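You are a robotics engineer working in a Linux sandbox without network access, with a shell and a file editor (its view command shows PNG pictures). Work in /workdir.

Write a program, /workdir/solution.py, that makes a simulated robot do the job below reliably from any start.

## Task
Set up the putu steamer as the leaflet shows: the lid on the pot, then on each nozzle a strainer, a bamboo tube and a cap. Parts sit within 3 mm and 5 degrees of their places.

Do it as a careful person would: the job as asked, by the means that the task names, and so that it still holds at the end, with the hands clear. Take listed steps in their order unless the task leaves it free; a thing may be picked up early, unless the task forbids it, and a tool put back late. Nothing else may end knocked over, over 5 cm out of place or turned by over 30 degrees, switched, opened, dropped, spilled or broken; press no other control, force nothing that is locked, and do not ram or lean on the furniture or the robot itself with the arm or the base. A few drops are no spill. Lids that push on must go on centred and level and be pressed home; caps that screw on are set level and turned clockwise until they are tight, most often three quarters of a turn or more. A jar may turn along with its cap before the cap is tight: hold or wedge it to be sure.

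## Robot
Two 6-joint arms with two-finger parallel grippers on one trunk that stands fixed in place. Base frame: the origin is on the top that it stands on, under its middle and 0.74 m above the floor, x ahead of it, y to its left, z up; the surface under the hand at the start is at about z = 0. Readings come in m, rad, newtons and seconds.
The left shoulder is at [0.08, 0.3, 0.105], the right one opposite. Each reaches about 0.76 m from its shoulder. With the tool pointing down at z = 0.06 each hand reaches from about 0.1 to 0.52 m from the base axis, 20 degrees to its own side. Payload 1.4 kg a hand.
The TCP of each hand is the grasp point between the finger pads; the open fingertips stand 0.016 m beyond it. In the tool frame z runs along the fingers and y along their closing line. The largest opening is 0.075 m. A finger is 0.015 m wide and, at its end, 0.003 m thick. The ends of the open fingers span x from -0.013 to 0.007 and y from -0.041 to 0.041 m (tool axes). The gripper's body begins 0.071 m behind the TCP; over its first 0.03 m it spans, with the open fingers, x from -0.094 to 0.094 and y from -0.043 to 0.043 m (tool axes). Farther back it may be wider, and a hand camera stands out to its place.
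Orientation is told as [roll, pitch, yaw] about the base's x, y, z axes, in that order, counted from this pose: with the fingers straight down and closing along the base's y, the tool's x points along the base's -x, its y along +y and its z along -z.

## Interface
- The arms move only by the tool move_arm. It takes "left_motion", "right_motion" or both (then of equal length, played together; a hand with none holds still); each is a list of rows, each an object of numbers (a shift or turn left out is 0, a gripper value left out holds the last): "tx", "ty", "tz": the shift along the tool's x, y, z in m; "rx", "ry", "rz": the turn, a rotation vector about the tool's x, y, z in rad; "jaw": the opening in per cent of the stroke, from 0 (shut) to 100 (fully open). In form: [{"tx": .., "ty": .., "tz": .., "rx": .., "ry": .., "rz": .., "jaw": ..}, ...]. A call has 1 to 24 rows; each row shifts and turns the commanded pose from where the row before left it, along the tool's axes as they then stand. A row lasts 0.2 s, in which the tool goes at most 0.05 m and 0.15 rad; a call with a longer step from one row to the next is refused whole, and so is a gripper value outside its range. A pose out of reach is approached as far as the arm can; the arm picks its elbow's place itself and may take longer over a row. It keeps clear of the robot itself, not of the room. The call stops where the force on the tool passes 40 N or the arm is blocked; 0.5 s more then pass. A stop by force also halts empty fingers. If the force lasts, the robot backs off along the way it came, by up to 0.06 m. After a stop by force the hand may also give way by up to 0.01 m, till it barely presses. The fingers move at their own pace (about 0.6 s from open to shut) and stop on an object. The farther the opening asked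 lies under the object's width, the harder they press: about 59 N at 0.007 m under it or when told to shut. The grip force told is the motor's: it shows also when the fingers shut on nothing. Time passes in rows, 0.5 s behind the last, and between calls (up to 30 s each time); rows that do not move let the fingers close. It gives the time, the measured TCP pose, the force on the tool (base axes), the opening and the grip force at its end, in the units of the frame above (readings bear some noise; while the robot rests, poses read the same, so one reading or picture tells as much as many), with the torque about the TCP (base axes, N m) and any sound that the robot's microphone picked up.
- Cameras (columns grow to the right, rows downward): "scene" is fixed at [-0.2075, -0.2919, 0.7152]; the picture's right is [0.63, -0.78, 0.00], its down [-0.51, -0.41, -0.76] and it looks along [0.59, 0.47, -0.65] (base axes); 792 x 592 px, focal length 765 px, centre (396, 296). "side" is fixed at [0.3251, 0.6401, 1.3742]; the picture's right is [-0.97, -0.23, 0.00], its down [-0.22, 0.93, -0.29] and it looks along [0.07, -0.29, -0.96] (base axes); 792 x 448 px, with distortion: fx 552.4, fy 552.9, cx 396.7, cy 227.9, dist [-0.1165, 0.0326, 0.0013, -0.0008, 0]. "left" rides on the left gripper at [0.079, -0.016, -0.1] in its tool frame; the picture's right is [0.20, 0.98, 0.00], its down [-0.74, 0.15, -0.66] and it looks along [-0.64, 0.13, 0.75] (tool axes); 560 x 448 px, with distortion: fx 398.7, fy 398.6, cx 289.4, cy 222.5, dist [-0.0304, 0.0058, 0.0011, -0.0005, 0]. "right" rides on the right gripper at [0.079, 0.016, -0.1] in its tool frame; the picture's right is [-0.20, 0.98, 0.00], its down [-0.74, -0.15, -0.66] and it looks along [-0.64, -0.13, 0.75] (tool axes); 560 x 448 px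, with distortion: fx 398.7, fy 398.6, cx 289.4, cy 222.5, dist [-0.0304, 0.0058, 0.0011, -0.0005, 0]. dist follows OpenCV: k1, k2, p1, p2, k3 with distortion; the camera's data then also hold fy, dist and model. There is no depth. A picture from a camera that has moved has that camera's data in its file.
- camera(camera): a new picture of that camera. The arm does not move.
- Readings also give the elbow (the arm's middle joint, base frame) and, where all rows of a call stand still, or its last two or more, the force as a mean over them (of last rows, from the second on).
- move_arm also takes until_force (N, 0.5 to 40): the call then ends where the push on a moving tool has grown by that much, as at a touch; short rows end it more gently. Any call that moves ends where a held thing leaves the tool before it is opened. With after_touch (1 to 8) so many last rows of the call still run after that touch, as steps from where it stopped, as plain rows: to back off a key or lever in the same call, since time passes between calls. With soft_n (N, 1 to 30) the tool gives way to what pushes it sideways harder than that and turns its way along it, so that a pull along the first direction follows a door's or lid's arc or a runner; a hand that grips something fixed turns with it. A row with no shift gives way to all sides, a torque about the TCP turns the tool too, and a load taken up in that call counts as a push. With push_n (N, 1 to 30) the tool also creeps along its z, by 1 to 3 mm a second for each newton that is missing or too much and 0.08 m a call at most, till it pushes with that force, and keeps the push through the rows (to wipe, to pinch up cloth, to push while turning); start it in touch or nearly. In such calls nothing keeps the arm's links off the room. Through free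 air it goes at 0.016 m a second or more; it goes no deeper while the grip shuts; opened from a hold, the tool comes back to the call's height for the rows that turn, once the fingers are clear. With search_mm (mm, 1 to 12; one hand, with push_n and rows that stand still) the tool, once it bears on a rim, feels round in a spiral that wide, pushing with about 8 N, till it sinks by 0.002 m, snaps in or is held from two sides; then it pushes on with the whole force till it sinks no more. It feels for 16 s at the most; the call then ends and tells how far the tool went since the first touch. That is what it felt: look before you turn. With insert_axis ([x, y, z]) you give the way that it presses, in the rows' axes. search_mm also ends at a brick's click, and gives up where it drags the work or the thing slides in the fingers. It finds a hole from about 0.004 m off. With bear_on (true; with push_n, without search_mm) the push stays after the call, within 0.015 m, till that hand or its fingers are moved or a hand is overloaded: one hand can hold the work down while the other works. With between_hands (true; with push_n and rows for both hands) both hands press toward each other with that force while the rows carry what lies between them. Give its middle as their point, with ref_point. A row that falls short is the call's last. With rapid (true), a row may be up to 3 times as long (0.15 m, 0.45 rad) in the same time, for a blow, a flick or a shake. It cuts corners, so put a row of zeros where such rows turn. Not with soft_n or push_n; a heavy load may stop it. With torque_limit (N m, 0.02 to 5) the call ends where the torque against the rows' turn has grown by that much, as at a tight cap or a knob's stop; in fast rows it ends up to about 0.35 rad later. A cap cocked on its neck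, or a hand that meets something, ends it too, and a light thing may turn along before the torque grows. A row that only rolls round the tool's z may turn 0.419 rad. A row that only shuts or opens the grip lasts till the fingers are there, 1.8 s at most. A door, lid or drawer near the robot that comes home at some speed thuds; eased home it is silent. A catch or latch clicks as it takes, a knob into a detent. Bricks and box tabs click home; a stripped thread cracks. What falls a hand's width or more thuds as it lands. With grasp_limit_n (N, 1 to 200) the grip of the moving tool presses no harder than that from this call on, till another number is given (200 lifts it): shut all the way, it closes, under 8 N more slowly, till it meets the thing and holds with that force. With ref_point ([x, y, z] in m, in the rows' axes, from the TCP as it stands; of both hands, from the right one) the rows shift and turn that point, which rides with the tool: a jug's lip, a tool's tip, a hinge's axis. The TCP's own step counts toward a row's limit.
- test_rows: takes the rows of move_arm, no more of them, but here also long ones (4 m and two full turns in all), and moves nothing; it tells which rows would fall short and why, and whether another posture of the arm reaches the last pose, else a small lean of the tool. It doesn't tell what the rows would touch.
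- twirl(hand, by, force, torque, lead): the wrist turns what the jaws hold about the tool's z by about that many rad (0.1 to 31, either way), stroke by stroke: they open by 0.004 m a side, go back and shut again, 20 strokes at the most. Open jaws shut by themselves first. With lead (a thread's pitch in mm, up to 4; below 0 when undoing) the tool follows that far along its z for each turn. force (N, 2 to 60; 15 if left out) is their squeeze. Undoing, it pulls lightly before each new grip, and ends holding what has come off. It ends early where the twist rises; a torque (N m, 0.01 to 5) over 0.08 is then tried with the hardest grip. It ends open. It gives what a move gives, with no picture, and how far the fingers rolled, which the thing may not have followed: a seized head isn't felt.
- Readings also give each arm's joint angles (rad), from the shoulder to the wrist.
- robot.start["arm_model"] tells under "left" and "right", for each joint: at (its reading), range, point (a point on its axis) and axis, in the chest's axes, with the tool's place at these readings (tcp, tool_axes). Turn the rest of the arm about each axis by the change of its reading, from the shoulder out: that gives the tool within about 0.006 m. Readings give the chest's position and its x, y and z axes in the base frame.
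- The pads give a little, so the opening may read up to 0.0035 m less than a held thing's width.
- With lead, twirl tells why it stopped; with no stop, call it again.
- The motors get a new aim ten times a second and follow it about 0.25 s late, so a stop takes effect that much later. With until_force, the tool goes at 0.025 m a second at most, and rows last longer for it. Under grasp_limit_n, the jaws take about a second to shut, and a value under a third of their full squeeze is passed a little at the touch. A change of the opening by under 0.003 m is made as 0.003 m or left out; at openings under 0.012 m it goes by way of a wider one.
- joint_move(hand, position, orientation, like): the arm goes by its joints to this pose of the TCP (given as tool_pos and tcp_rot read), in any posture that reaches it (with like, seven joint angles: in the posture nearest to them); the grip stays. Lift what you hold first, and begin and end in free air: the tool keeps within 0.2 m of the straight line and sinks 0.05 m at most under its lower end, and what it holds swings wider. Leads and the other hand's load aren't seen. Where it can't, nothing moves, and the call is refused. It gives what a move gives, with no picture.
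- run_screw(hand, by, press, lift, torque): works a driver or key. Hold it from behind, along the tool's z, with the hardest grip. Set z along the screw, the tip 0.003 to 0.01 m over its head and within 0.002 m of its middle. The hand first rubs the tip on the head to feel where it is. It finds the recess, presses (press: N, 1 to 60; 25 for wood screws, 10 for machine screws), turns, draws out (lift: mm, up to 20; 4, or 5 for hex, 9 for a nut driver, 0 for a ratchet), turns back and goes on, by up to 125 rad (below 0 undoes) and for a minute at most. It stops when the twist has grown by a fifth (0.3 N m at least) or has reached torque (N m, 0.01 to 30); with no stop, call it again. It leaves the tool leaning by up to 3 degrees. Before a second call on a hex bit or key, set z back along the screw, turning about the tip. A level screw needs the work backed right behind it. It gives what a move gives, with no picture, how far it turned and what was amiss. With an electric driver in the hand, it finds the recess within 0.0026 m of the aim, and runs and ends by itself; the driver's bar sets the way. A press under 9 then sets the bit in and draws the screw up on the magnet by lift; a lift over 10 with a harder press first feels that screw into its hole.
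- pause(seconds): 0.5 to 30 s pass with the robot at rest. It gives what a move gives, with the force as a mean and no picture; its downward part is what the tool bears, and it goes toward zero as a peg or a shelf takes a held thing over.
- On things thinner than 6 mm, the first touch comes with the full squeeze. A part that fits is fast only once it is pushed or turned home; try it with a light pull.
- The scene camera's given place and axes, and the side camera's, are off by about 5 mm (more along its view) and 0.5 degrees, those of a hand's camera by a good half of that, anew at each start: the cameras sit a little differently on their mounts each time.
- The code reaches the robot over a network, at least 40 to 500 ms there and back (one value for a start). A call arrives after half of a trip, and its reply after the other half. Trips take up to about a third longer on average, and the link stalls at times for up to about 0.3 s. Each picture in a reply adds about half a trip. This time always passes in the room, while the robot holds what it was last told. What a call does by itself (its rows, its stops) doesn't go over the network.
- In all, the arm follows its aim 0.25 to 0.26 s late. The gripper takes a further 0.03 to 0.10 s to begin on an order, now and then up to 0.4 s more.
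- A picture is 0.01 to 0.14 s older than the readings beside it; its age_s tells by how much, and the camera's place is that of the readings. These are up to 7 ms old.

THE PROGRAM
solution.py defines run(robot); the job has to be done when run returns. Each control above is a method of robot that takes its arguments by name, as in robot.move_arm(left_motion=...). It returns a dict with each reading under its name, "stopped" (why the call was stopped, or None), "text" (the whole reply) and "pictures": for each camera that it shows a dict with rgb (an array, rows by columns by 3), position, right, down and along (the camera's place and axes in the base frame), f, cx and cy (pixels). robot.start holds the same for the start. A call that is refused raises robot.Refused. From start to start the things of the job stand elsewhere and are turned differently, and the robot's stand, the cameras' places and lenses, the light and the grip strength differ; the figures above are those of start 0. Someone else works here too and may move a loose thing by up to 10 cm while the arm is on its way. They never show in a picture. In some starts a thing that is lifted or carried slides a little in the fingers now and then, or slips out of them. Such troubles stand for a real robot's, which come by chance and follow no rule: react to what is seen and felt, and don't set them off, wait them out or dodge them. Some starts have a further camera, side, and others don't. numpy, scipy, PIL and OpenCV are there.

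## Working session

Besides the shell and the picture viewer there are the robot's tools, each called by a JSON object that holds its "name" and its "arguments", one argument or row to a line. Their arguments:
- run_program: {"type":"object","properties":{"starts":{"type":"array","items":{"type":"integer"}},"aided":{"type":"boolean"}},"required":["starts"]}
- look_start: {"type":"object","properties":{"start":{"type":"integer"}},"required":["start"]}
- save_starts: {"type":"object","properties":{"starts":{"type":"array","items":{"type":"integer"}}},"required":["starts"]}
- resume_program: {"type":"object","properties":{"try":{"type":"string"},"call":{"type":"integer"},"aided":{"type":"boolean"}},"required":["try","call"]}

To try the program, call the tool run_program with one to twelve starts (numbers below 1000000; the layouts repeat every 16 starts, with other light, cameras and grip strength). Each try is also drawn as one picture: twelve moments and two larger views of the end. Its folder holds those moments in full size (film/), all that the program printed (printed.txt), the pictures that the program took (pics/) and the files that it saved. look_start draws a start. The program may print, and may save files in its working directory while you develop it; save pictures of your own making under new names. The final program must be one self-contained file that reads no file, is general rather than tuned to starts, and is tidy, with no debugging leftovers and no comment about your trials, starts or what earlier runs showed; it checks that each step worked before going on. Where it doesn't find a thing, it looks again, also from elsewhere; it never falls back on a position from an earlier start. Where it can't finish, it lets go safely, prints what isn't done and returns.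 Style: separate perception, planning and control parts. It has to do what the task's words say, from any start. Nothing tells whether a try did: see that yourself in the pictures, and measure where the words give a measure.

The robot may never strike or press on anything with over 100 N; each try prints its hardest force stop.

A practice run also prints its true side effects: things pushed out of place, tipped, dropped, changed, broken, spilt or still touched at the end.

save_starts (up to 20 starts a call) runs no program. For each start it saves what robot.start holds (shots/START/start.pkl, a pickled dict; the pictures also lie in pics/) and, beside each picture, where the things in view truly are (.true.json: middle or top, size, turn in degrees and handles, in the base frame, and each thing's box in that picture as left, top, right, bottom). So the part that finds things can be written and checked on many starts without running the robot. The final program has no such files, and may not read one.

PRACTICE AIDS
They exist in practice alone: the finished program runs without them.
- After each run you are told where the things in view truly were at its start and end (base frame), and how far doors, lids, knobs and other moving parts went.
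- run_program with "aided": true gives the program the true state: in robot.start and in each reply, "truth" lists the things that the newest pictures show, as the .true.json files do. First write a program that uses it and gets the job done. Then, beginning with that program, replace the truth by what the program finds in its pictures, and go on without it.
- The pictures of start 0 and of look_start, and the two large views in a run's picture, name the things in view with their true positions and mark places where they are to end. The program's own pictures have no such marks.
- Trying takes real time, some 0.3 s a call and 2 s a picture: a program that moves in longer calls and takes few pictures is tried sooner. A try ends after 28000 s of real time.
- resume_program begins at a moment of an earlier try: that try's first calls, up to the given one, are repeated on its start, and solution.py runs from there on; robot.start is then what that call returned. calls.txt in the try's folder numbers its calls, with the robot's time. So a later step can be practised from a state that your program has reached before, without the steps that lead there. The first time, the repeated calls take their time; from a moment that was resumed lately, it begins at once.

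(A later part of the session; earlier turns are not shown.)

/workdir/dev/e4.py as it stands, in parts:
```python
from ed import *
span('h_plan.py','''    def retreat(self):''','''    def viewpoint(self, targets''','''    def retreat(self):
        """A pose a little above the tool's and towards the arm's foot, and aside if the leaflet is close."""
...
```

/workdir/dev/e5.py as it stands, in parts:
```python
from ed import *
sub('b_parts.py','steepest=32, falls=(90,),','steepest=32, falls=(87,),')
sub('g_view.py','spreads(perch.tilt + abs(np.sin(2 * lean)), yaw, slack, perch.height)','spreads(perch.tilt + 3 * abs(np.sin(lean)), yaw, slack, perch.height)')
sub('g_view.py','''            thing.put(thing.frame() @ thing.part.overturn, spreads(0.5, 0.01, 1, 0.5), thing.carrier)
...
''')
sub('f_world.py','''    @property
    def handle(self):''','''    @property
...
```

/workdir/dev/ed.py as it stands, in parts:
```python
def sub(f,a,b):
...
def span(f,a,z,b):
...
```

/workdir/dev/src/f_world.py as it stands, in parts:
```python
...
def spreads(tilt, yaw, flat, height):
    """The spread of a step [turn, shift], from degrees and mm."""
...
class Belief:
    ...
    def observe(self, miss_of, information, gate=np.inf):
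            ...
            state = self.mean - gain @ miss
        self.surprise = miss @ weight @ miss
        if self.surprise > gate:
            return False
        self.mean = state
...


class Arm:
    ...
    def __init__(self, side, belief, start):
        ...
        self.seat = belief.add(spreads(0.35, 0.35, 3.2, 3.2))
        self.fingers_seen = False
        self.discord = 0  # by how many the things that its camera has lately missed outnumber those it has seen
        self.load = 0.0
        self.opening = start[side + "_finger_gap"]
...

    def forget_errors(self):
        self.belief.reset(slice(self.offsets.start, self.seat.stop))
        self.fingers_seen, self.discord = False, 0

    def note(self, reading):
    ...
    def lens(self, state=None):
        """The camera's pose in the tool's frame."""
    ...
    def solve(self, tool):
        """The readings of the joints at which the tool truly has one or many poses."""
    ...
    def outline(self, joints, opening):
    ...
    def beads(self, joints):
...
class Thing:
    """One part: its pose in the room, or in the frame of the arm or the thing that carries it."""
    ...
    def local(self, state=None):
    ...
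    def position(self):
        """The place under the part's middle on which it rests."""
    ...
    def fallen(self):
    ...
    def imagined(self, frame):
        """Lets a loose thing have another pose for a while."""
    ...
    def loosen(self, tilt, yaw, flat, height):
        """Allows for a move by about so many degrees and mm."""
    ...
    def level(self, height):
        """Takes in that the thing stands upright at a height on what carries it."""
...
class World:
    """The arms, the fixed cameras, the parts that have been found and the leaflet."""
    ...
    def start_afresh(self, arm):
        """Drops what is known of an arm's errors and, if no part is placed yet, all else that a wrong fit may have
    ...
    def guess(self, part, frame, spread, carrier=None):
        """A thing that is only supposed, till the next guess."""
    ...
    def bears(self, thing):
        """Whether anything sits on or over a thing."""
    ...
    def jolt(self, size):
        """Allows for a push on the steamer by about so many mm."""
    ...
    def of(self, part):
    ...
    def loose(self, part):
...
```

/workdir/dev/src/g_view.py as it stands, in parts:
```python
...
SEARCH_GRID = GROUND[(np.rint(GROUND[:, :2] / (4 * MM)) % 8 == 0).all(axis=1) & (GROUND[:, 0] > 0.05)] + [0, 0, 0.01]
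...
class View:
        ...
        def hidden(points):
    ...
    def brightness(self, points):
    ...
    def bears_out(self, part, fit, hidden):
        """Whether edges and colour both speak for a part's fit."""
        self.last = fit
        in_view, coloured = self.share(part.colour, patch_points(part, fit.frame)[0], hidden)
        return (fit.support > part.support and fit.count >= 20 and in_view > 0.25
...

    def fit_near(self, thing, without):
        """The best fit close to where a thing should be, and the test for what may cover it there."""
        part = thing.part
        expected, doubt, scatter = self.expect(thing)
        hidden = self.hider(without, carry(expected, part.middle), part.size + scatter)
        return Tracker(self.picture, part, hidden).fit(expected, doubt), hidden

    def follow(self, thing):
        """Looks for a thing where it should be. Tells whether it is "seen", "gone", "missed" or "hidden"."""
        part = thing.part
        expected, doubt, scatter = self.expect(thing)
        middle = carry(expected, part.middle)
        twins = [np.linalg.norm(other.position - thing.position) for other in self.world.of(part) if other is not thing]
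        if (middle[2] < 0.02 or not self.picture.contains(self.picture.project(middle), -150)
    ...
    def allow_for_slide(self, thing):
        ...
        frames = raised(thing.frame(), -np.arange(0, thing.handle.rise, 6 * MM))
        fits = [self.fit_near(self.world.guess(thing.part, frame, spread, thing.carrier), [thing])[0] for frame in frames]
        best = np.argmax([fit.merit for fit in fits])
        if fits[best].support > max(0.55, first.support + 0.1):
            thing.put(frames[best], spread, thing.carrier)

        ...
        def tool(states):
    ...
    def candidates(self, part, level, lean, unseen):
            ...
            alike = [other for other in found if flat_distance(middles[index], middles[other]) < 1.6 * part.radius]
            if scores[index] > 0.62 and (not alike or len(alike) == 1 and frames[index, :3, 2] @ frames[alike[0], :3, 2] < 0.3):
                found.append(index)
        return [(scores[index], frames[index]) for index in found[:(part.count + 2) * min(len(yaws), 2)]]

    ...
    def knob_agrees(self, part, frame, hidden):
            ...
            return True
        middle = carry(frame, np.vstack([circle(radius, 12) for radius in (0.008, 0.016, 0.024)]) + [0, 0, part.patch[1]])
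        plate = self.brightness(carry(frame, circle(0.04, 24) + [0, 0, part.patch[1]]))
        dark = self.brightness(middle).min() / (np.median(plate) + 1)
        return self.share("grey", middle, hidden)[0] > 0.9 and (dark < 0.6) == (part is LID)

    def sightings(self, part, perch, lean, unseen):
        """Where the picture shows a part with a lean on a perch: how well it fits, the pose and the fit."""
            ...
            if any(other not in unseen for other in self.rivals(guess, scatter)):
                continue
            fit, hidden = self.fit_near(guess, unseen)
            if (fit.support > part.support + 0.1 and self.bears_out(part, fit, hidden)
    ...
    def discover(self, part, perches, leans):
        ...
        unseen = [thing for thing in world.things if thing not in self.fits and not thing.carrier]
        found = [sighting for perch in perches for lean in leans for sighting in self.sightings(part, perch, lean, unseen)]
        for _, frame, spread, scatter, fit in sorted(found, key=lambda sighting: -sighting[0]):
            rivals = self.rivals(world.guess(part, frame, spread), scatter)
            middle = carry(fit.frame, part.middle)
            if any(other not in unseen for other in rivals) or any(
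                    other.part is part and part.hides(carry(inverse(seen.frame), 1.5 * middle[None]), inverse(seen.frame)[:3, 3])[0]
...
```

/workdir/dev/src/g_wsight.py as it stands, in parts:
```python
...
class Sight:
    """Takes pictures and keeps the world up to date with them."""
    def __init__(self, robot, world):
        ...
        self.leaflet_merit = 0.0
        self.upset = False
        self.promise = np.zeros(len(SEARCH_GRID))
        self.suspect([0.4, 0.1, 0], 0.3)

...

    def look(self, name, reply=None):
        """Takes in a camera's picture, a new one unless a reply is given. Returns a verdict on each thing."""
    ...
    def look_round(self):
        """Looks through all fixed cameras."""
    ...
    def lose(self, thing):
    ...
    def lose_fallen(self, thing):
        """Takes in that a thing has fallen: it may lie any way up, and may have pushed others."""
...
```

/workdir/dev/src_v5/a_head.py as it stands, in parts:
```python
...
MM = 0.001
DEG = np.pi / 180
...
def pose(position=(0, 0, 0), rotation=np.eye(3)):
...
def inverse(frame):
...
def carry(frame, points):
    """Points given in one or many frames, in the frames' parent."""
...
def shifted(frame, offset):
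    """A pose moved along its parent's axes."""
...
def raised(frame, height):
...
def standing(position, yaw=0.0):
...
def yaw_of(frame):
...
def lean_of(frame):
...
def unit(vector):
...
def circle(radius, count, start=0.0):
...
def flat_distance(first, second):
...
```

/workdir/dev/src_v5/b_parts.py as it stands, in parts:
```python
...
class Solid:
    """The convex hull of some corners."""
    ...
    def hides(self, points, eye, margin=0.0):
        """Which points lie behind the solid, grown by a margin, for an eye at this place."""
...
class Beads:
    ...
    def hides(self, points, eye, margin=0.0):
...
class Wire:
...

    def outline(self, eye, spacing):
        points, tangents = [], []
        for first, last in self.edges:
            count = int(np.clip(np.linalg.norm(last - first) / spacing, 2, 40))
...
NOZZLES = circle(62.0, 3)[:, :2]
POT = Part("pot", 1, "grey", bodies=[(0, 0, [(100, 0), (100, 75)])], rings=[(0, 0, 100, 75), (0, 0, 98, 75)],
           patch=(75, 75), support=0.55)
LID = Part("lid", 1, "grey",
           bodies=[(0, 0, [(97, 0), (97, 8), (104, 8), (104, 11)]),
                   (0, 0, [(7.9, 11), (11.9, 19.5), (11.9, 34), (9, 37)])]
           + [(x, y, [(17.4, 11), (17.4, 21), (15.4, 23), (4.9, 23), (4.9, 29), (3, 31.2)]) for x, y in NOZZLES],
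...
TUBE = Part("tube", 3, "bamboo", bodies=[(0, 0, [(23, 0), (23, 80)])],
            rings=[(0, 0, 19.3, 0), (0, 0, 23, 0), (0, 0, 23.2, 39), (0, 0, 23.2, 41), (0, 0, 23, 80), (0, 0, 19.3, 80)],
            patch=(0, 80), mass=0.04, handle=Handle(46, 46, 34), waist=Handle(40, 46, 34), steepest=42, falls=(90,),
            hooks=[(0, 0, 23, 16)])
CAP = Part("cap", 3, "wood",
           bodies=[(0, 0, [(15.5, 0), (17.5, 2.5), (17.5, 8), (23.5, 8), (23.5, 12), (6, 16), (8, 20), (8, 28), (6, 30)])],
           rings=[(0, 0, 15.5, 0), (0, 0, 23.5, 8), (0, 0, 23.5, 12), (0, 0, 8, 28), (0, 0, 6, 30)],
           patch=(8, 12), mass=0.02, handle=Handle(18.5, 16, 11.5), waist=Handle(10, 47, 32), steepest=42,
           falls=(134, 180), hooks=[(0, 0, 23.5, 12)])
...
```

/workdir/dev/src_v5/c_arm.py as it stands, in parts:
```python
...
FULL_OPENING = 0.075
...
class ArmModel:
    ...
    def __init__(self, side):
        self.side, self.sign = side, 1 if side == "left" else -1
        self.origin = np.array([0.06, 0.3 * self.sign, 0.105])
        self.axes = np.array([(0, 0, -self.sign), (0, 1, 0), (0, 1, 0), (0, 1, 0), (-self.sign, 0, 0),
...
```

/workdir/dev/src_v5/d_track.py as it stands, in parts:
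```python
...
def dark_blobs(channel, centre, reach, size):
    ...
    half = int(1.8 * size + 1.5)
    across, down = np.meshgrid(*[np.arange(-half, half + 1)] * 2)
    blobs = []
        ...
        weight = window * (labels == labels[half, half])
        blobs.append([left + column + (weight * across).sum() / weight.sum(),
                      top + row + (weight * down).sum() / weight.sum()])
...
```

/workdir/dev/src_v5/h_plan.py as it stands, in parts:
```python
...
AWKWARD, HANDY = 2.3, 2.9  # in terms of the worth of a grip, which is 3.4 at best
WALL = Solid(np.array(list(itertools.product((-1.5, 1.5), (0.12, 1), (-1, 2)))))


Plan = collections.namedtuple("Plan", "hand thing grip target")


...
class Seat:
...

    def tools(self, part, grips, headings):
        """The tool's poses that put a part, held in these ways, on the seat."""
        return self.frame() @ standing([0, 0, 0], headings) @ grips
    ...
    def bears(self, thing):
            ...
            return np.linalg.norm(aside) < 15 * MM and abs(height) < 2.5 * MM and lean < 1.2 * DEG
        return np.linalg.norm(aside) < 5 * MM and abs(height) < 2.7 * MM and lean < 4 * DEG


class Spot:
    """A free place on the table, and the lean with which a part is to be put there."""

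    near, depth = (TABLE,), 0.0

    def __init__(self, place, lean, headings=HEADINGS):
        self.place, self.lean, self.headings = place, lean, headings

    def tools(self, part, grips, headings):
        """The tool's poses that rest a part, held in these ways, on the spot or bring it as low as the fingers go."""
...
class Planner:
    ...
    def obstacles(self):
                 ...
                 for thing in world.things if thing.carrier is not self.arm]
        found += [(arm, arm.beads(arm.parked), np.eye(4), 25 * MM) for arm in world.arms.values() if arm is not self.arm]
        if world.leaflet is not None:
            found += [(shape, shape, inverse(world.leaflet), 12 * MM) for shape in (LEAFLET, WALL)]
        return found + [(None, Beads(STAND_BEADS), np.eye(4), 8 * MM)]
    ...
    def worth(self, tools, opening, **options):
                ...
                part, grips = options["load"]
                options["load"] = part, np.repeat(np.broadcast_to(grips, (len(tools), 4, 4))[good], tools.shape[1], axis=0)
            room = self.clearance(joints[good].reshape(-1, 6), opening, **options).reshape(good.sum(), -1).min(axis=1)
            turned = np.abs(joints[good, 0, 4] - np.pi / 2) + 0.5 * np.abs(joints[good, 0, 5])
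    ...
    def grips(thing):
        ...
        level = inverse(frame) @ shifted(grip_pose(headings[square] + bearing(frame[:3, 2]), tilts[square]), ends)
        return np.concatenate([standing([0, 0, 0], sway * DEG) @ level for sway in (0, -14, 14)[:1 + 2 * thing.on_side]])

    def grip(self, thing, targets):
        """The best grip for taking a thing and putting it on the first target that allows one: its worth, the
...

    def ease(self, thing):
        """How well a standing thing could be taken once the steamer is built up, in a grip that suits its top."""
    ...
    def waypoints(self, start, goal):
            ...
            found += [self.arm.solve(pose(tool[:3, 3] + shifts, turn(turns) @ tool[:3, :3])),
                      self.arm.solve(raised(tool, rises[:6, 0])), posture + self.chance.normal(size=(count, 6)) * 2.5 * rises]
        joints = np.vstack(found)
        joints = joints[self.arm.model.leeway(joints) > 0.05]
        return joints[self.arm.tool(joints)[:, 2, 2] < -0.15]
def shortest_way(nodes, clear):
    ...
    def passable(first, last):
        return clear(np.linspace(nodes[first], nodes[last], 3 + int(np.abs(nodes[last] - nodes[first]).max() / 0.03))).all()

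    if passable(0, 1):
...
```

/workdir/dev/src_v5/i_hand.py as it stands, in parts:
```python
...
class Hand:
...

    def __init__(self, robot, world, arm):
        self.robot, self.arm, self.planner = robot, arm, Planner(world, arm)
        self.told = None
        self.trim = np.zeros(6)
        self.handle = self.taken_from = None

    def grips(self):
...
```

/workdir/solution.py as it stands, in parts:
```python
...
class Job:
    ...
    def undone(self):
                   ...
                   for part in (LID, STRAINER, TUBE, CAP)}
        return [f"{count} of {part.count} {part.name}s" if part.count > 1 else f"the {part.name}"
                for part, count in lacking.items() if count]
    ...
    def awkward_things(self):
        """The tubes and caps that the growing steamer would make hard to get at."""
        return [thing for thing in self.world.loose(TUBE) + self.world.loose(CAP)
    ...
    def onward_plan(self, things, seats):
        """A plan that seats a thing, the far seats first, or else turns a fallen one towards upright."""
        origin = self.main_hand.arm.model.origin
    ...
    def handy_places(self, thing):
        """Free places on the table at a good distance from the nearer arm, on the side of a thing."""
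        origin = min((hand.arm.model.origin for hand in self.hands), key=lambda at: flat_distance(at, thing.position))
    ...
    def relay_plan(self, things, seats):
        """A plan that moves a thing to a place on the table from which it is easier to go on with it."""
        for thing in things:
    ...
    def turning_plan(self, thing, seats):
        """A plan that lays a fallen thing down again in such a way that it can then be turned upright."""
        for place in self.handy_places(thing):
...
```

```bash
cd /workdir/dev; cp -r src src_v6
cat > src/h_plan2.py <<'EOF'


def placed(world, part, nozzle=None):
    return next((thing for thing in world.of(part) if thing.seat and thing.seat.nozzle == nozzle), None)


def next_step(world):
    """The kind of part that comes next by the leaflet, and the seats that still lack one."""
    lid = placed(world, LID)
    if not lid:
        return LID, [Seat(pot, [0, 0, 67 * MM], 8 * MM) for pot in world.of(POT)[:1]]
    for part in (STRAINER, TUBE, CAP):
        seats = []
        for nozzle, (x, y) in enumerate(MM * NOZZLES):
            if placed(world, part, nozzle):
                continue
            if part is STRAINER:
                seats.append(Seat(lid, [x, y, 23 * MM], 8 * MM, [lid.carrier], nozzle))
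            elif part is TUBE:
                around = [lid.carrier, placed(world, STRAINER, nozzle)]
                seats.append(Seat(lid, [x, y, 11 * MM], 25 * MM, around, nozzle))
            else:
                seats.append(Seat(placed(world, TUBE, nozzle), [0, 0, 72 * MM], 8 * MM, [], nozzle))
        if seats:
            return part, seats
    return None, []


def undone(world):
    """The parts that aren't in their places, in words."""
    lacking = {part: part.count - sum(bool(thing.seat) for thing in world.of(part))
               for part in (LID, STRAINER, TUBE, CAP)}
    return [f"{count} of {part.count} {part.name}s" if part.count > 1 else f"the {part.name}"
            for part, count in lacking.items() if count]


class Tactics:
    """Chooses an arm, a thing, a grip and a target."""

    def __init__(self, world):
        self.world = world
        self.planners = [Planner(world, arm) for arm in world.arms.values()]

    @property
    def main(self):
        """The left arm's planner, unless the right arm is a good deal nearer to the pot."""
        return self.planners[any(pot.position[1] < -0.12 for pot in self.world.of(POT))]

    def forget_failures(self):
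        for planner in self.planners:
            planner.failures.clear()

    def vary(self, setbacks):
        """Lets the choice of grips stray from the best, the farther the more setbacks there have been."""
        for planner in self.planners:
            planner.whim = 0.3 * max(setbacks - 1, 0)

    def plan(self, things, seats):
        """A plan that puts one of some like things on a seat, or brings the job a step closer to that; or None.
        Things that lie on the steamer, or that it will be in the way of, come first."""
        part = things[0].part
        strays = [thing for thing in things if thing.position[2] > 0.05]
        awkward = self.awkward_things() if part in (TUBE, CAP) else []
        for choice in (strays, [thing for thing in awkward if thing.part is part], awkward, things):
            due = [thing for thing in choice if thing.part is part]
            plan = self.onward_plan(due, seats) or self.relay_plan(choice, seats)
            if plan:
                return plan
        return self.raking_plan(things)

    def awkward_things(self):
        """The tubes and caps that the growing steamer would make hard to get at."""
        return [thing for thing in self.world.loose(TUBE) + self.world.loose(CAP)
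                if thing.confirmed and not thing.fallen and self.main.ease(thing) < AWKWARD]

    def direct_plan(self, things, targets):
        """A plan for one of some things and the first target that allows one; the main arm comes first."""
        for planner in sorted(self.planners, key=lambda planner: planner is not self.main):
            plans = [plan for plan in (planner.plan(thing, targets) for thing in things) if plan]
            if plans:
                return min(plans, key=lambda plan: (targets.index(plan.target), -plan.worth))
        return None

    def onward_plan(self, things, seats):
        """A plan that seats a thing, the far seats first, or else turns a fallen one towards upright."""
        origin = self.main.arm.model.origin
        plan = self.direct_plan([thing for thing in things if not thing.fallen],
                                sorted(seats, key=lambda seat: -flat_distance(seat.place, origin)))
        for thing in things:
            if thing.fallen and not plan:
                leans = [max(lean_of(thing.frame()) - angle * DEG, 0) for angle in (92, 78)]
                leans += [np.pi - lean for lean in leans if thing.part is TUBE]
                places = self.handy_places(thing)
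                plan = self.direct_plan([thing], [Spot(place, lean) for lean in leans for place in places])
        return plan

    def handy_places(self, thing):
        """Free places on the table at a good distance from the nearer arm, on the side of a thing."""
        nearer = min(self.planners, key=lambda planner: flat_distance(planner.arm.model.origin, thing.position))
        origin = nearer.arm.model.origin * [1, 1, 0]
        return nearer.free_places(thing, origin + 0.3 * unit((thing.position - origin) * [1, 1, 0]))[:60:6]

    def relay_plan(self, things, seats):
        """A plan that moves a thing to a place on the table from which it is easier to go on with it."""
        for thing in things:
            plan = self.turning_plan(thing, seats) if thing.fallen else self.shifting_plan(thing, seats)
            if plan:
                return plan
        return None

    def shifting_plan(self, thing, seats):
        """A plan that moves a standing thing to where the main arm gets at it well."""
        planner, spots, due = self.main, [], thing.part is next_step(self.world)[0]
        for place in planner.free_places(thing, (thing.position + seats[0].place) / 2)[:180:3]:
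            with thing.imagined(standing(place)):
                if (len(spots) < 8 and (thing.part is LID or planner.ease(thing) > HANDY)
                        and (not due or planner.plan(thing, seats))):
                    spots.append(Spot(place, 0.0))
        return self.direct_plan([thing], spots)

    def turning_plan(self, thing, seats):
        """A plan that lays a fallen thing down again in such a way that it can then be turned upright."""
        for place in self.handy_places(thing):
            spot = Spot(place, lean_of(thing.frame()))
            plan = self.direct_plan([thing], [spot])
            if not plan:
                continue
            tools, worth = plan.planner.placings(thing, thing.handle, spot, plan.grip, HEADINGS)
            for index in np.argsort(-worth)[:min((worth > 0).sum(), 9):3]:
                with thing.imagined(tools[index] @ inverse(plan.grip)):
                    if self.onward_plan([thing], seats):
                        spot.headings = HEADINGS[index] + DEG * np.array([0, -5, 5])
                        return plan
        return None

    def raking_plan(self, things):
        """A plan that rakes a thing to where a grip may reach it."""
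        for thing, planner in itertools.product(things, self.planners):
            if planner.raking(thing) is not None:
                return Plan(planner, thing)
        return None
EOF
cat > src/i_hand2.py <<'EOF'


class Handler:
    """Takes, seats and sets down things with one hand, and checks each of these steps."""

    def __init__(self, hand, sight):
        self.hand, self.arm, self.planner = hand, hand.arm, hand.planner
        self.sight, self.world = sight, sight.world
        self.taken_from = None

    def look(self):
        return self.sight.look(self.arm.side)

    def check(self, thing):
        """Looks with the hand's camera; a thing has to be where it was, unless it is hidden. Tells which it is."""
        verdict = self.look().get(thing)
        if verdict not in ("seen", "hidden") or thing not in self.world.things:
            raise Trouble(f"the {thing.part.name} isn't where it was")
        return verdict == "seen"

    def watch(self, thing):
        """Looks how a thing lies in the fingers, where it may have slid."""
        thing.loosen(1, 0.5, 1, 1)
        seen = self.check(thing)
        if thing.part is LID or not seen or any(lid.misses for lid in self.world.of(LID)):
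            self.sight.look_round()

    @contextlib.contextmanager
    def trying_at(self, place):
        """Notes it if the hand fails at a place."""
        try:
            yield
        except Trouble:
            self.planner.failures.append(place)
            raise

    def carry_out(self, plan):
        with self.trying_at(plan.thing.position):
            if plan.grip is None:
                self.rake(plan.thing)
                return
            self.take(plan.thing, plan.grip)
        with self.trying_at(plan.target.place):
            (self.put if isinstance(plan.target, Seat) else self.lay)(plan.thing, plan.target)

    def rest(self):
        self.hand.travel(REST)
        self.arm.parked = self.arm.joints

    def take(self, thing, grip):
        """Takes a thing and lifts it clear."""
        hand, arm, part, handle = self.hand, self.arm, thing.part, thing.handle
        hand.travel(arm.solve(backed_off(thing.frame() @ grip, handle)), wide_opening(handle))
        if not self.check(thing):
            self.sight.look_round()
        if thing not in self.world.things or self.planner.pickings(thing, grip[None])[0] < 0:
            raise Trouble(f"the planned grip on the {part.name} doesn't fit any more")
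        hand.settle(backed_off(thing.frame() @ grip, handle), 3 * MM)
        hand.move(hand.straight(raised(thing.frame() @ grip, 3 * MM)), 0.3, until_force=12)
        self.check(thing)
        if hand.settle(thing.frame() @ grip, 1.2 * MM) > 6 * MM:
            raise Trouble(f"the fingers don't get round the {part.name}")
        hand.handle, self.taken_from = handle, thing.position * [1, 1, 0]
        hand.set_opening(0, grasp_limit_n=200 if part is LID else 30)
        if not hand.grips():
            thing.misses += 1
            raise Trouble(f"the fingers haven't closed on the {part.name}")
        lifted = hand.straight(raised(arm.tool(), (45 if thing.position[2] > 0.05 else 25) * MM))
        thing.put(thing.frame(), spreads(1, 1, 1.5, 0.7), arm)
        arm.load = part.mass
        hand.move([arm.joints, *lifted], 0.25)
        self.watch(thing)

    def bring(self, thing, target, headroom=15 * MM):
        """Carries the thing in the hand over a target. Returns how the tool's pose there follows from a height."""
        worth = self.planner.placings(thing, self.hand.handle, target, inverse(thing.local()), target.headings)[1]
        if worth.max() < 0:
            raise Trouble(f"the {thing.part.name} can't be put down there as it lies in the fingers")

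        def above(height):
            return raised(target.tools(thing.part, inverse(thing.local()), target.headings[worth.argmax()]), height)

        self.hand.travel(self.arm.solve(above(target.depth + headroom)))
        return above

    def put(self, thing, seat):
        """Seats the thing in the hand, lets go and checks the result."""
        hand, arm, part = self.hand, self.arm, thing.part

        def check_seat():
            for other in seat.near:
                if other not in self.world.things or other.misses > 2:
                    raise Trouble(f"the {other.part.name} isn't where it was")

        def miss():
            self.watch(thing)
            check_seat()
            return seat.miss(thing)

        check_seat()
        above = self.bring(thing, seat, (20 if part is LID else 15) * MM)
        miss()
        # A heavy part drifts outwards as its weight comes off the soft arm.
        aim = 2.7 * MM * part.mass * unit((arm.model.origin - thing.position) * [1, 1, 0])
        for reach in MM * np.array([4, 6, 8, 10] if part is LID else [3, 4, 5]):
            for _ in range(4):
                hand.settle(shifted(above(seat.depth + 4 * MM), aim))
                aside, _, lean = miss()
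                if np.linalg.norm(aside - aim) < 1.2 * MM and lean < 1.2 * DEG:
                    break
            hand.move(hand.straight(shifted(above(-3 * MM), aim)), 0.12)
            aside, height, _ = miss()
            if height > 2.3 * MM:
                hand.wiggle(shifted(above(-3 * MM), -np.clip(1.5 * aside, -reach, reach)), reach)
                self.world.jolt(0.5)
                height = miss()[1]
            if height <= 2.3 * MM:
                self.release(thing, seat)
                return
            aim = np.clip(aim - 0.5 * aside, -2 * MM, 2 * MM)
            hand.move(hand.straight(raised(arm.tool(), 10 * MM)), 0.2)
        raise Trouble(f"the {part.name} doesn't go into its seat")

    def let_go(self):
        """Opens the fingers, after the arm has stopped bearing what they hold."""
        heavy, self.arm.load = self.arm.load > 0.2, 0.0
        if heavy:
            self.hand.play([self.arm.joints], 0.2)
        self.hand.set_opening(narrow_opening(self.hand.handle))

    def back_off(self):
        self.hand.move(self.hand.straight(backed_off(self.arm.tool(), self.hand.handle)), 0.3)

    def release(self, thing, seat):
        """Lets go of a thing on its seat, backs off and checks how it sits."""
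        self.let_go()
        seat.expect(thing)
        self.back_off()
        self.check(thing)
        if not seat.bears(thing):
            raise Trouble(f"the {thing.part.name} doesn't sit right")
        seat.accept(thing)

    def lay(self, thing, spot):
        """Puts the thing in the hand on the table, and looks how it has come to rest."""
        hand = self.hand
        above = self.bring(thing, spot)
        thing.loosen(1, 0.5, 1, 1)
        self.look()
        hand.settle(above(5 * MM), 2 * MM)
        hand.move(hand.straight(above(-2 * MM)), 0.12)
        self.let_go()
        if thing.part is STRAINER and abs(lean_of(thing.frame()) - STRAINER.falls[0]) < 10 * DEG:
            # It stays on its edge, and a new sighting from above wouldn't tell its faces apart.
            thing.put(thing.frame(), spreads(4, 4, 3, 2))
        else:
            self.sight.lose(thing)
        self.back_off()
        self.look()
        self.sight.look_round()

    def rake(self, thing):
        """Moves a thing that no grip reaches a little way, with the tips of the shut fingers."""
        hand = self.hand
        for _ in range(2):
            way = self.planner.raking(thing)
            if way is None:
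                raise Trouble(f"the {thing.part.name} can't be reached")
            hand.travel(self.arm.solve(way[0]), 0.0)
            self.check(thing)
        press = (8 + 20 * thing.part.mass) * MM
        hand.settle(way[0], 1.5 * MM)
        hand.move(hand.straight(raised(way[1], -press)), 0.15)
        hand.move(hand.straight(raised(way[2], -press)), 0.12)
        self.sight.lose(thing)
        hand.move(hand.straight(way[3]), 0.3)
        self.sight.look_round()

    def set_down(self, thing):
        """Puts the thing in the hand back on the table, near to where it was, and upright if it can be."""
        if not self.world.of(POT):
            # The pot may now stand anywhere, so it is looked for before the hand comes down.
            with contextlib.suppress(Trouble):
                self.bring(thing, Spot(self.taken_from, 0.0), CRUISE)
            self.sight.look_round()
        places = [self.taken_from, *self.planner.free_places(thing, self.taken_from)[:90:2]]
        leans = [0.0, lean_of(thing.frame()), *DEG * np.arange(10, 100, 10)]
        for least, lean, place in itertools.product((1.2, 0), leans, places):
            spot = Spot(place, lean)
            if self.planner.placings(thing, self.hand.handle, spot, inverse(thing.local()), HEADINGS)[1].max() > least:
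                self.lay(thing, spot)
                return
        raise Trouble(f"there is no place to set the {thing.part.name} down")

    def recover(self):
        """Brings the hand back to free air, empty."""
        hand, arm = self.hand, self.arm
        thing = self.world.held(arm)

        def holding():
            return thing and thing is self.world.held(arm) and hand.grips()

        self.world.jolt(2)
        for _ in range(3):
            if holding():
                hand.venture(raised(arm.tool(), (30 if thing.position[2] > 0.05 else 15) * MM), 0.2)
                self.look()
            if holding():
                with contextlib.suppress(Trouble):
                    self.set_down(thing)
                    return
        if holding():
            hand.venture(raised(arm.tool(), -thing.position[2]), 0.2, until_force=5)
        if thing and thing is self.world.held(arm):
            self.sight.lose_fallen(thing)
            with contextlib.suppress(Trouble):
                self.let_go()
            self.suspect_seats(thing)
        for other in self.world.things:
            if other.carrier and not other.seat:
                other.put(other.frame(), spreads(3, 3, 3, 3))
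        if arm.tool()[2, 3] < 0.21:
            hand.venture(backed_off(arm.tool(), TUBE.handle), 0.3)
        self.look()
        self.sight.look_round()

    def suspect_seats(self, fallen):
        """A thing that fell close to a free seat may have landed there."""
        part, seats = next_step(self.world)
        for seat in seats:
            if part is fallen.part and flat_distance(seat.place, fallen.position) < part.radius + 20 * MM:
                frame = standing(seat.place + [0, 0, 3 * MM], yaw_of(fallen.frame()))
                spread = spreads(6, 0.01 if part.round else 10, 5, 5)
                self.world.things.append(Thing(part, self.world.belief, frame, spread))
EOF
cat > src/j_job.py <<'EOF'


# ======================================================================================================
# The job
# ======================================================================================================

STEP_LIMIT = 45
SETBACK_LIMIT = 10  # setbacks in a row after which the job is given up
DISCORD_LIMIT = 4
CALIBRATING_VIEWS = 3


class Job:
    """Works through the leaflet's steps, going by what is seen to be in place."""

    def __init__(self, robot):
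        self.start = robot.start
        self.world = World(robot.start)
        self.sight = Sight(robot, self.world)
        self.tactics = Tactics(self.world)
        self.handlers = {planner: Handler(Hand(robot, planner), self.sight) for planner in self.tactics.planners}
        self.handler = self.handlers[self.tactics.main]  # the one at work

    def do(self):
        """Does the job as far as it can be done, and leaves the hands empty and clear."""
        self.begin()
        setbacks, most = 0, 0
        for _ in range(STEP_LIMIT):
            try:
                if self.step():
                    return
            except Trouble as trouble:
                print("Setback:", trouble)
                setbacks += 1
                self.handler.recover()
            seated = sum(bool(thing.seat) for thing in self.world.things)
            if seated > most:
                setbacks, most = 0, seated
                self.tactics.forget_failures()
            if setbacks >= SETBACK_LIMIT:
                break
            self.tactics.vary(setbacks)
        with contextlib.suppress(Trouble):
            self.handler.rest()

    def begin(self):
        """Takes in the first pictures, and draws both hands back from the work."""
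        for name in [*self.world.fixed, *self.world.arms]:
            self.sight.look(name, self.start)
        for handler in self.handlers.values():
            with contextlib.suppress(Trouble):
                handler.hand.move(handler.hand.straight(handler.planner.retreat()), 0.6)
                handler.look()
                handler.rest()
                handler.look()
            handler.arm.parked = handler.arm.joints
        self.sight.look_round()

    def step(self):
        """Does the next thing that is needed. Tells whether the job is done."""
        self.survey()
        part, seats = next_step(self.world)
        if part:
            self.fill(part, seats)
            return False
        self.inspect()
        self.handler.rest()
        self.sight.look_round()
        return not next_step(self.world)[0]

    def fill(self, part, seats):
        """Puts one part on one of some seats, or else brings one a step closer to that."""
        self.sight.look_round()
        things = [thing for thing in self.world.loose(part) if thing.confirmed]
        if not things or not seats:
            raise Trouble(f"no {part.name} is found" if seats else "the pot isn't found")
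        plan = self.tactics.plan(things, seats)
        if not plan:
            self.tactics.forget_failures()
            raise Trouble(f"no {part.name} can be reached")
        if plan.planner is not self.handler.planner:
            self.handler.rest()
            self.handler = self.handlers[plan.planner]
            self.survey()
        self.handler.carry_out(plan)

    def look_from(self, posture):
        self.handler.hand.travel(posture, FULL_OPENING)
        self.handler.look()

    def survey(self):
        """Looks from place to place until all parts are found and the arm's errors are known."""
        world, sight, arm = self.world, self.sight, self.handler.arm
        interest = {}
        for _ in range(8):
            if arm.discord > DISCORD_LIMIT:
                world.start_afresh(arm)
                sight.look_round()
                raise Trouble(f"the {arm.side} camera doesn't see the things where it should")
            self.audit()
            things = [thing for thing in world.things if not world.bears(thing) or thing.part is LID]
            unsure = [not thing.confirmed or thing.misses > 0 for thing in things]
            missing = any(len(world.of(part)) < part.count for part in PARTS)
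            if not any(unsure) and not missing and arm.views >= CALIBRATING_VIEWS:
                return
            tops = [carry(thing.frame(), [0, 0, thing.part.patch[1]]) for thing in things]
            weights = [(1.0 if doubt else 0.15) * interest.get(thing, 1) for thing, doubt in zip(things, unsure)]
            posture, quality = self.handler.planner.viewpoint(
                np.vstack([SEARCH_GRID, *tops]), np.r_[5 * missing * sight.promise / sight.promise.sum(), weights])
            sight.promise *= 1 - 0.7 * quality[:len(SEARCH_GRID)]
            for thing, share in zip(things, quality[len(SEARCH_GRID):]):
                interest[thing] = interest.get(thing, 1) * (1 - 0.7 * share)
            self.look_from(posture)
            arm.views += 1
            if arm.views == CALIBRATING_VIEWS:
                sight.doubt_leaflet()
            if missing:
                sight.look_round()
        sight.upset |= missing
        self.audit()

    def inspect(self):
        """Looks at the finished steamer from close by."""
        towers = self.world.of(CAP) + self.world.of(TUBE)
        middles = np.array([carry(thing.frame(), thing.part.middle) for thing in towers])
        with contextlib.suppress(Trouble):
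            self.look_from(self.handler.planner.viewpoint(middles, np.ones(len(middles)))[0])
        self.audit()

    def audit(self):
        """Counts as placed what is seen to sit in its seat, and no longer what is seen to have left it."""
        for thing in list(self.world.things):
            if thing.seat and not self.world.bears(thing):
                if thing.misses > 3 and thing.part is not LID:
                    self.sight.lose_fallen(thing)
                elif not thing.seat.bears(thing):
                    thing.seat = None
                    thing.put(thing.frame(), spreads(2, 2, 2, 2))
        part, seats = next_step(self.world)
        for seat in seats:
            for thing in [thing for thing in self.world.loose(part) if thing.confirmed and seat.bears(thing)][:1]:
                seat.expect(thing)
                seat.accept(thing)


def run(robot):
    job = Job(robot)
    job.do()
    lacking = undone(job.world)
    print("Not in place: " + ", ".join(lacking) + "." if lacking else "The steamer is set up.")
EOF
python - <<'EOF'
from ed import *
# planning
f='h_plan.py'
sub(f,'''WALL = Solid(np.array(list(itertools.product((-1.5, 1.5), (0.12, 1), (-1, 2)))))


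Plan = collections.namedtuple("Plan", "hand thing grip target")
''','''WALL = Solid(np.array(list(itertools.product((-1.5, 1.5), (0.12, 1), (-1, 2)))))  # behind the leaflet, in its frame
REST = np.array([0, -0.55, 1.8, 1.4, np.pi / 2, 0])

# A thing is taken with a grip and put on a target; with no grip it is raked.
Plan = collections.namedtuple("Plan", "planner thing grip target worth", defaults=(None, None, 0.0))
''')
sub(f,'''    def tools(self, part, grips, headings):
        """The tool's poses that put a part''','''    def tools(self, _part, grips, headings):
        """The tool's poses that put a part''')
sub(f,'''        return np.linalg.norm(aside) < 5 * MM and abs(height) < 2.7 * MM and lean < 4 * DEG
''','''        return np.linalg.norm(aside) < 5 * MM and abs(height) < 2.7 * MM and lean < 4 * DEG

    def expect(self, thing):
        """Supposes that a thing is at the seat, till a picture tells more."""
        frame = self.frame() @ standing([0, 0, 0], yaw_of(inverse(self.frame()) @ thing.frame()))
        thing.put(frame, spreads(3, 0.01 if thing.part.round else 5, 2.5, 3), self.base)

    def accept(self, thing):
        """Counts a thing as placed."""
        thing.level(self.offset[2, 3])
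        thing.seat, thing.misses = self, 0
''')
sub(f,'''        found += [(arm, arm.beads(arm.parked), np.eye(4), 25 * MM) for arm in world.arms.values() if arm is not self.arm]
''','''        found += [(arm, arm.beads(arm.parked), np.eye(4), 25 * MM)
                  for arm in world.arms.values() if arm is not self.arm]
''')
sub(f,'''                options["load"] = part, np.repeat(np.broadcast_to(grips, (len(tools), 4, 4))[good], tools.shape[1], axis=0)
''','''                grips = np.broadcast_to(grips, (len(tools), 4, 4))[good]
                options["load"] = part, np.repeat(grips, tools.shape[1], axis=0)
''')
sub(f,'''        return np.concatenate([standing([0, 0, 0], sway * DEG) @ level for sway in (0, -14, 14)[:1 + 2 * thing.on_side]])
''','''        sways = (0, -14 * DEG, 14 * DEG) if thing.on_side else (0,)
        return np.concatenate([standing([0, 0, 0], sway) @ level for sway in sways])
''')
span(f,'''    def grip(self, thing, targets):''','''    def ease(''','''    def plan(self, thing, targets):
        """The plan with the best grip for taking a thing and putting it on the first target that allows one; or
        None."""
        grips = self.grips(thing)
        if any(isinstance(target, Seat) for target in targets) and not self.whim:
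            grips = grips[upright_tilt(grips) < thing.part.steepest]
        taking = self.pickings(thing, grips)
        grips, taking = grips[taking > 0], taking[taking > 0]
        if not len(grips) or self.shuns(thing.position):
            return None
        slant = np.arccos(-(thing.frame() @ grips)[:, 2, 2].clip(-1, 1))
        taking += self.whim * self.chance.random(len(grips)) - 0.8 * slant
        _, examples, kind = np.unique(np.rint(upright_tilt(grips) / (5 * DEG)), return_index=True, return_inverse=True)
        for target in [target for target in targets if not self.shuns(target.place)]:
            headings = np.tile(target.headings, len(examples))
            held = np.repeat(grips[examples], len(target.headings), axis=0)
            putting = self.placings(thing, thing.handle, target, held, headings)[1]
            putting = putting.reshape(len(examples), -1).max(axis=1)
            if putting.max() > 0:
                scores = np.where(putting[kind] > 0, taking + putting[kind], -np.inf)
                return Plan(self, thing, grips[scores.argmax()], target, scores.max())
        return None

''')
sub(f,'''                      self.arm.solve(raised(tool, rises[:6, 0])), posture + self.chance.normal(size=(count, 6)) * 2.5 * rises]
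''','''                      self.arm.solve(raised(tool, rises[:6, 0])),
                      posture + self.chance.normal(size=(count, 6)) * 2.5 * rises]
''')
sub(f,'''        return clear(np.linspace(nodes[first], nodes[last], 3 + int(np.abs(nodes[last] - nodes[first]).max() / 0.03))).all()
''','''        count = 3 + int(np.abs(nodes[last] - nodes[first]).max() / 0.03)
        return clear(np.linspace(nodes[first], nodes[last], count)).all()
''')
# control
f='i_hand.py'
sub(f,'''    def __init__(self, robot, world, arm):
        self.robot, self.arm, self.planner = robot, arm, Planner(world, arm)
        self.told = None
        self.trim = np.zeros(6)
        self.handle = self.taken_from = None
''','''    def __init__(self, robot, planner):
        self.robot, self.arm, self.planner = robot, planner.arm, planner
        self.told = None  # the joint angles that the arm was last told, if they are known
        self.trim = np.zeros(6)  # what is added to them against friction
        self.handle = None  # what the fingers were last closed on
''')
# perception
f='f_world.py'
sub(f,'''        self.surprise = miss @ weight @ miss
        if self.surprise > gate:
''','''        if miss @ weight @ miss > gate:
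''')
sub(f,'''        self.fingers_seen = False
        self.discord = 0 ''','''        self.fingers_seen = False
        self.views = 0  # from how many places its camera has surveyed the things
        self.discord = 0 ''')
sub(f,'''        self.fingers_seen, self.discord = False, 0
''','''        self.fingers_seen, self.views, self.discord = False, 0, 0
''')
f='g_wsight.py'
sub(f,'''    def look(self, name, reply=None):''','''    def doubt_leaflet(self):
        """Has the leaflet's pose measured anew in the next pictures of the fixed cameras."""
        self.leaflet_merit = 0.0

    def look(self, name, reply=None):''')
sub(f,'''        self.upset = False
        self.promise = np.zeros(len(SEARCH_GRID))
''','''        self.upset = False  # whether things may lie otherwise than upright on the table
        self.promise = np.zeros(len(SEARCH_GRID))  # how much each place is worth searching
''')
f='g_view.py'
sub(f,'''        self.last = fit
''','')
sub(f,'''        fits = [self.fit_near(self.world.guess(thing.part, frame, spread, thing.carrier), [thing])[0] for frame in frames]
''','''        fits = [self.fit_near(self.world.guess(thing.part, frame, spread, thing.carrier), [thing])[0]
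                for frame in frames]
''')
sub(f,'''            if scores[index] > 0.62 and (not alike or len(alike) == 1 and frames[index, :3, 2] @ frames[alike[0], :3, 2] < 0.3):
''','''            distinct = not alike or len(alike) == 1 and frames[index, :3, 2] @ frames[alike[0], :3, 2] < 0.3
            if scores[index] > 0.62 and distinct:
''')
sub(f,'''        middle = carry(frame, np.vstack([circle(radius, 12) for radius in (0.008, 0.016, 0.024)]) + [0, 0, part.patch[1]])
        plate = self.brightness(carry(frame, circle(0.04, 24) + [0, 0, part.patch[1]]))
''','''        top = frame @ pose([0, 0, part.patch[1]])
        middle = carry(top, np.vstack([circle(radius, 12) for radius in (0.008, 0.016, 0.024)]))
        plate = self.brightness(carry(top, circle(0.04, 24)))
''')
sub(f,'''        part = thing.part
        return [other for other in self.world.of(part) if np.linalg.norm(
            carry(other.frame(), part.middle) - carry(thing.frame(), part.middle)) < max(part.radius, part.height / 2) + scatter / 2]
''','''        part = thing.part
        middle, reach = carry(thing.frame(), part.middle), max(part.radius, part.height / 2) + scatter / 2
        return [other for other in self.world.of(part)
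                if np.linalg.norm(carry(other.frame(), part.middle) - middle) < reach]

    def counted(self, part, fit):
        """Whether a fit lies in line with a thing of its kind that this picture has shown already."""
        beyond = 1.5 * carry(fit.frame, part.middle[None])
        lenses = [inverse(seen.frame) for other, seen in self.fits.items() if other.part is part]
        return any(part.hides(carry(lens, beyond), lens[:3, 3])[0] for lens in lenses)
''')
sub(f,'''        found = [sighting for perch in perches for lean in leans for sighting in self.sightings(part, perch, lean, unseen)]
''','''        found = [sighting for perch, lean in itertools.product(perches, leans)
                 for sighting in self.sightings(part, perch, lean, unseen)]
''')
span(f,'''            middle = carry(fit.frame, part.middle)
            if any(other not in unseen''','''                continue
            if not self.arm and any''','''            if any(other not in unseen for other in rivals) or self.counted(part, fit):
''')
f='d_track.py'
sub(f,'''    across, down = np.meshgrid''','''    right, down = np.meshgrid''')
sub(f,'''(weight * across).sum()''','''(weight * right).sum()''')
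f='b_parts.py'
sub(f,'''    def outline(self, eye, spacing):
        points, tangents = [], []
        for first, last''','''    def outline(self, _eye, spacing):
        points, tangents = [], []
        for first, last''')
sub(f,'''            rings=[(0, 0, 19.3, 0), (0, 0, 23, 0), (0, 0, 23.2, 39), (0, 0, 23.2, 41), (0, 0, 23, 80), (0, 0, 19.3, 80)],
''','''            rings=[(0, 0, *ring) for ring in ((19.3, 0), (23, 0), (23.2, 39), (23.2, 41), (23, 80), (19.3, 80))],
''')
sub(f,'''           bodies=[(0, 0, [(15.5, 0), (17.5, 2.5), (17.5, 8), (23.5, 8), (23.5, 12), (6, 16), (8, 20), (8, 28), (6, 30)])],
''','''           bodies=[(0, 0, [(15.5, 0), (17.5, 2.5), (17.5, 8), (23.5, 8), (23.5, 12),
                           (6, 16), (8, 20), (8, 28), (6, 30)])],
''')
sub('c_arm.py','''        self.side, self.sign = side, 1 if side == "left" else -1
''','''        self.sign = 1 if side == "left" else -1
''')
EOF
grep -n "model\.side" src/*.py; awk 'length>120{print FILENAME":"FNR": "length}' src/*.py; ls src; grep -n "Job\.\|j\.\(hand\|next_step\|assign\|fix\|fill\|carry\)" t16.py t11.py t9.py t10.py | cut -c1-170; cat t16.py; sed -n 30,50p t9.py
```

```text
a_head.py
b_parts.py
c_arm.py
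d_track.py
f_world.py
g_view.py
g_wsight.py
h_plan.py
h_plan2.py
i_hand.py
i_hand2.py
j_job.py
t16.py:4:        j.hand=plan.hand; th=plan.thing; p=th.part
t16.py:12:        if isinstance(plan.target,Seat): j.assign(th,plan.target); j.fix(th,plan.target)
t16.py:14:        way=j.hand.planner.raking(th); d=way[2][:3,3]-way[1][:3,3]; out.append('rake'+j.hand.arm.side[0])
t16.py:16:    j.carry_out=carry_out; j.switch_to=lambda h:setattr(j,'hand',h); j.rake=rake
t16.py:19:    seat=j.next_step()[1][0]; j.assign(lid,seat); j.fix(lid,seat)
t16.py:22:        p,seats=j.next_step()
t16.py:24:        seat=max(seats,key=lambda q:flat_distance(q.place,[.06,.3])); L=w.loose(p); th=L[rng.integers(len(L))]; j.assign(th,seat); j.fix(th,seat)
t16.py:34:        seat=max(j.next_step()[1],key=lambda q:flat_distance(q.place,[.06,.3])); j.assign(o,seat); j.fix(o,seat)
t16.py:43:            j.fill(*j.next_step())
t11.py:6:j=jobat(sys.argv[1],int(sys.argv[2])); p,seats=j.next_step(); th=j.world.loose(p)[0]; pl=j.hands[0].planner
t9.py:17:        j.hand=plan.hand; th=plan.thing
t9.py:21:        if isinstance(plan.target,Seat): j.assign(th,plan.target); j.fix(th,plan.target)
t9.py:23:        hand=j.hand
t9.py:27:    j.carry_out=carry_out; j.switch_to=lambda h:setattr(j,'hand',h); j.rake=rake
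t9.py:30:            p,seats=j.next_step()
t9.py:32:            j.fill(p,seats)
t10.py:4:    j=Job.__new__(Job); j.robot=Rb(s%16); j.world=w=d['world']; j.sight=Sight(j.robot,w); j.sight.__dict__.update({k:v for k,v in d.get('sight',{}).items() if k!
t10.py:5:    j.hands=[Hand(j.robot,w,a) for a in w.arms.values()]; j.hand=j.hands[0]; j.sight.look_round=lambda:None
t10.py:13:    j=jobat('012.10',127); p,seats=j.next_step(); th=j.world.loose(p)[0]
t10.py:14:    for h in j.hands:
from t9 import *
def ideal(j,out):
    def carry_out(plan):
        j.hand=plan.hand; th=plan.thing; p=th.part
        tools,worth=plan.hand.planner.placings(th,th.handle,plan.target,plan.grip,plan.target.headings)
        f=tools[worth.argmax()]@inverse(plan.grip)
        out.append(f'{plan.hand.arm.side[0]}'+('S' if isinstance(plan.target,Seat) else f'>L{plan.target.lean/DEG:.0f}'))
        if not isinstance(plan.target,Seat):
            l=lean_of(f)/DEG; new={STRAINER:(0 if l<58 else 87 if l<108 else 180),TUBE:(0 if l<25 or l>155 else 90),CAP:(0 if l<60 else 134 if l<160 else 180),LID:0}[p]
            f=p.resting(plan.target.place,turn_about(2,bearing(f[:3,2]))@turn_about(1,new*DEG))
        th.put(f,spreads(1,1,1,1))
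        if isinstance(plan.target,Seat): j.assign(th,plan.target); j.fix(th,plan.target)
    def rake(th):
        way=j.hand.planner.raking(th); d=way[2][:3,3]-way[1][:3,3]; out.append('rake'+j.hand.arm.side[0])
        th.put(shifted(th.frame(),unit(d)*.038*[1,1,0]),spreads(.1,1,1,.1))
    j.carry_out=carry_out; j.switch_to=lambda h:setattr(j,'hand',h); j.rake=rake
def case(seed,part,lean):
    rng=np.random.default_rng(seed); s=seed%16; j=truthjob(s); w=j.world; pot=w.of(POT)[0]; lid=w.of(LID)[0]
    seat=j.next_step()[1][0]; j.assign(lid,seat); j.fix(lid,seat)
    k=rng.integers(3)
    while True:
        p,seats=j.next_step()
        if p is part and 3-len(seats)==k: break
        seat=max(seats,key=lambda q:flat_distance(q.place,[.06,.3])); L=w.loose(p); th=L[rng.integers(len(L))]; j.assign(th,seat); j.fix(th,seat)
    L=w.loose(part); th=L[0]
    for o in L[1:]: o.confirmed=True
    a=th.position.copy()
    while True:
        c=a+(pot.position-a)*rng.random()+rng.normal(size=3)*.06*[1,1,0]; c[2]=0
        f=part.resting(c,turn_about(2,rng.uniform(0,6.3))@turn_about(1,lean*DEG)); b=part.beads(); P=carry(f,b[:,:3])
        if c[0]>.06 and all((sh.distance(carry(inverse(fr),P))-b[:,3]/1.15).min()>0 for sh,fr in w.bodies([th])+[(Beads(STAND_BEADS),np.eye(4))]) and all(flat_distance(c,q.model.origin)>.09 for q in w.arms.values()): break
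    th.put(f,spreads(.1,1,1,.1))
    for o in L[1:]:
        seat=max(j.next_step()[1],key=lambda q:flat_distance(q.place,[.06,.3])); j.assign(o,seat); j.fix(o,seat)
    return j,th
if __name__=='__main__':
  part={'t':TUBE,'s':STRAINER,'c':CAP}[sys.argv[1]]; lean=float(sys.argv[2]); bad=0; n=0; T=time.time(); rk=0
  for seed in eval(sys.argv[3]):
    j,th=case(seed,part,lean); out=[]; ideal(j,out); j.awkward_things=lambda:[]; c=th.position.copy(); pot=j.world.of(POT)[0].position; ax=th.frame()[:3,2]; n+=1
    try:
        for _ in range(9):
            if th.seat: break
            j.fill(*j.next_step())
    except Trouble as e: out.append('TROUBLE')
    rk+=any('rake' in o for o in out)
    bad+=not th.seat
    if not th.seat or len(sys.argv)>4: print(seed,c[:2].round(2),f'pot {flat_distance(c,pot):.3f} at {wrapped(bearing(c-pot)-bearing(pot-[.06,.3,0]))/DEG:.0f} axis-vs-radial {abs(wrapped(bearing(ax)-bearing(c-pot)))/DEG:.0f} leaf {LEAFLET.distance(carry(inverse(j.world.leaflet),c)):.2f}',*out,flush=True)
  print(part.name,lean,'bad',bad,'of',n,'raked',rk,f'{time.time()-T:.0f}s')
            p,seats=j.next_step()
            if not p: break
            j.fill(p,seats)
    except Trouble as e: out.append('TROUBLE '+str(e))
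    print(s,*out,f'{time.time()-t0:.1f}s')
```

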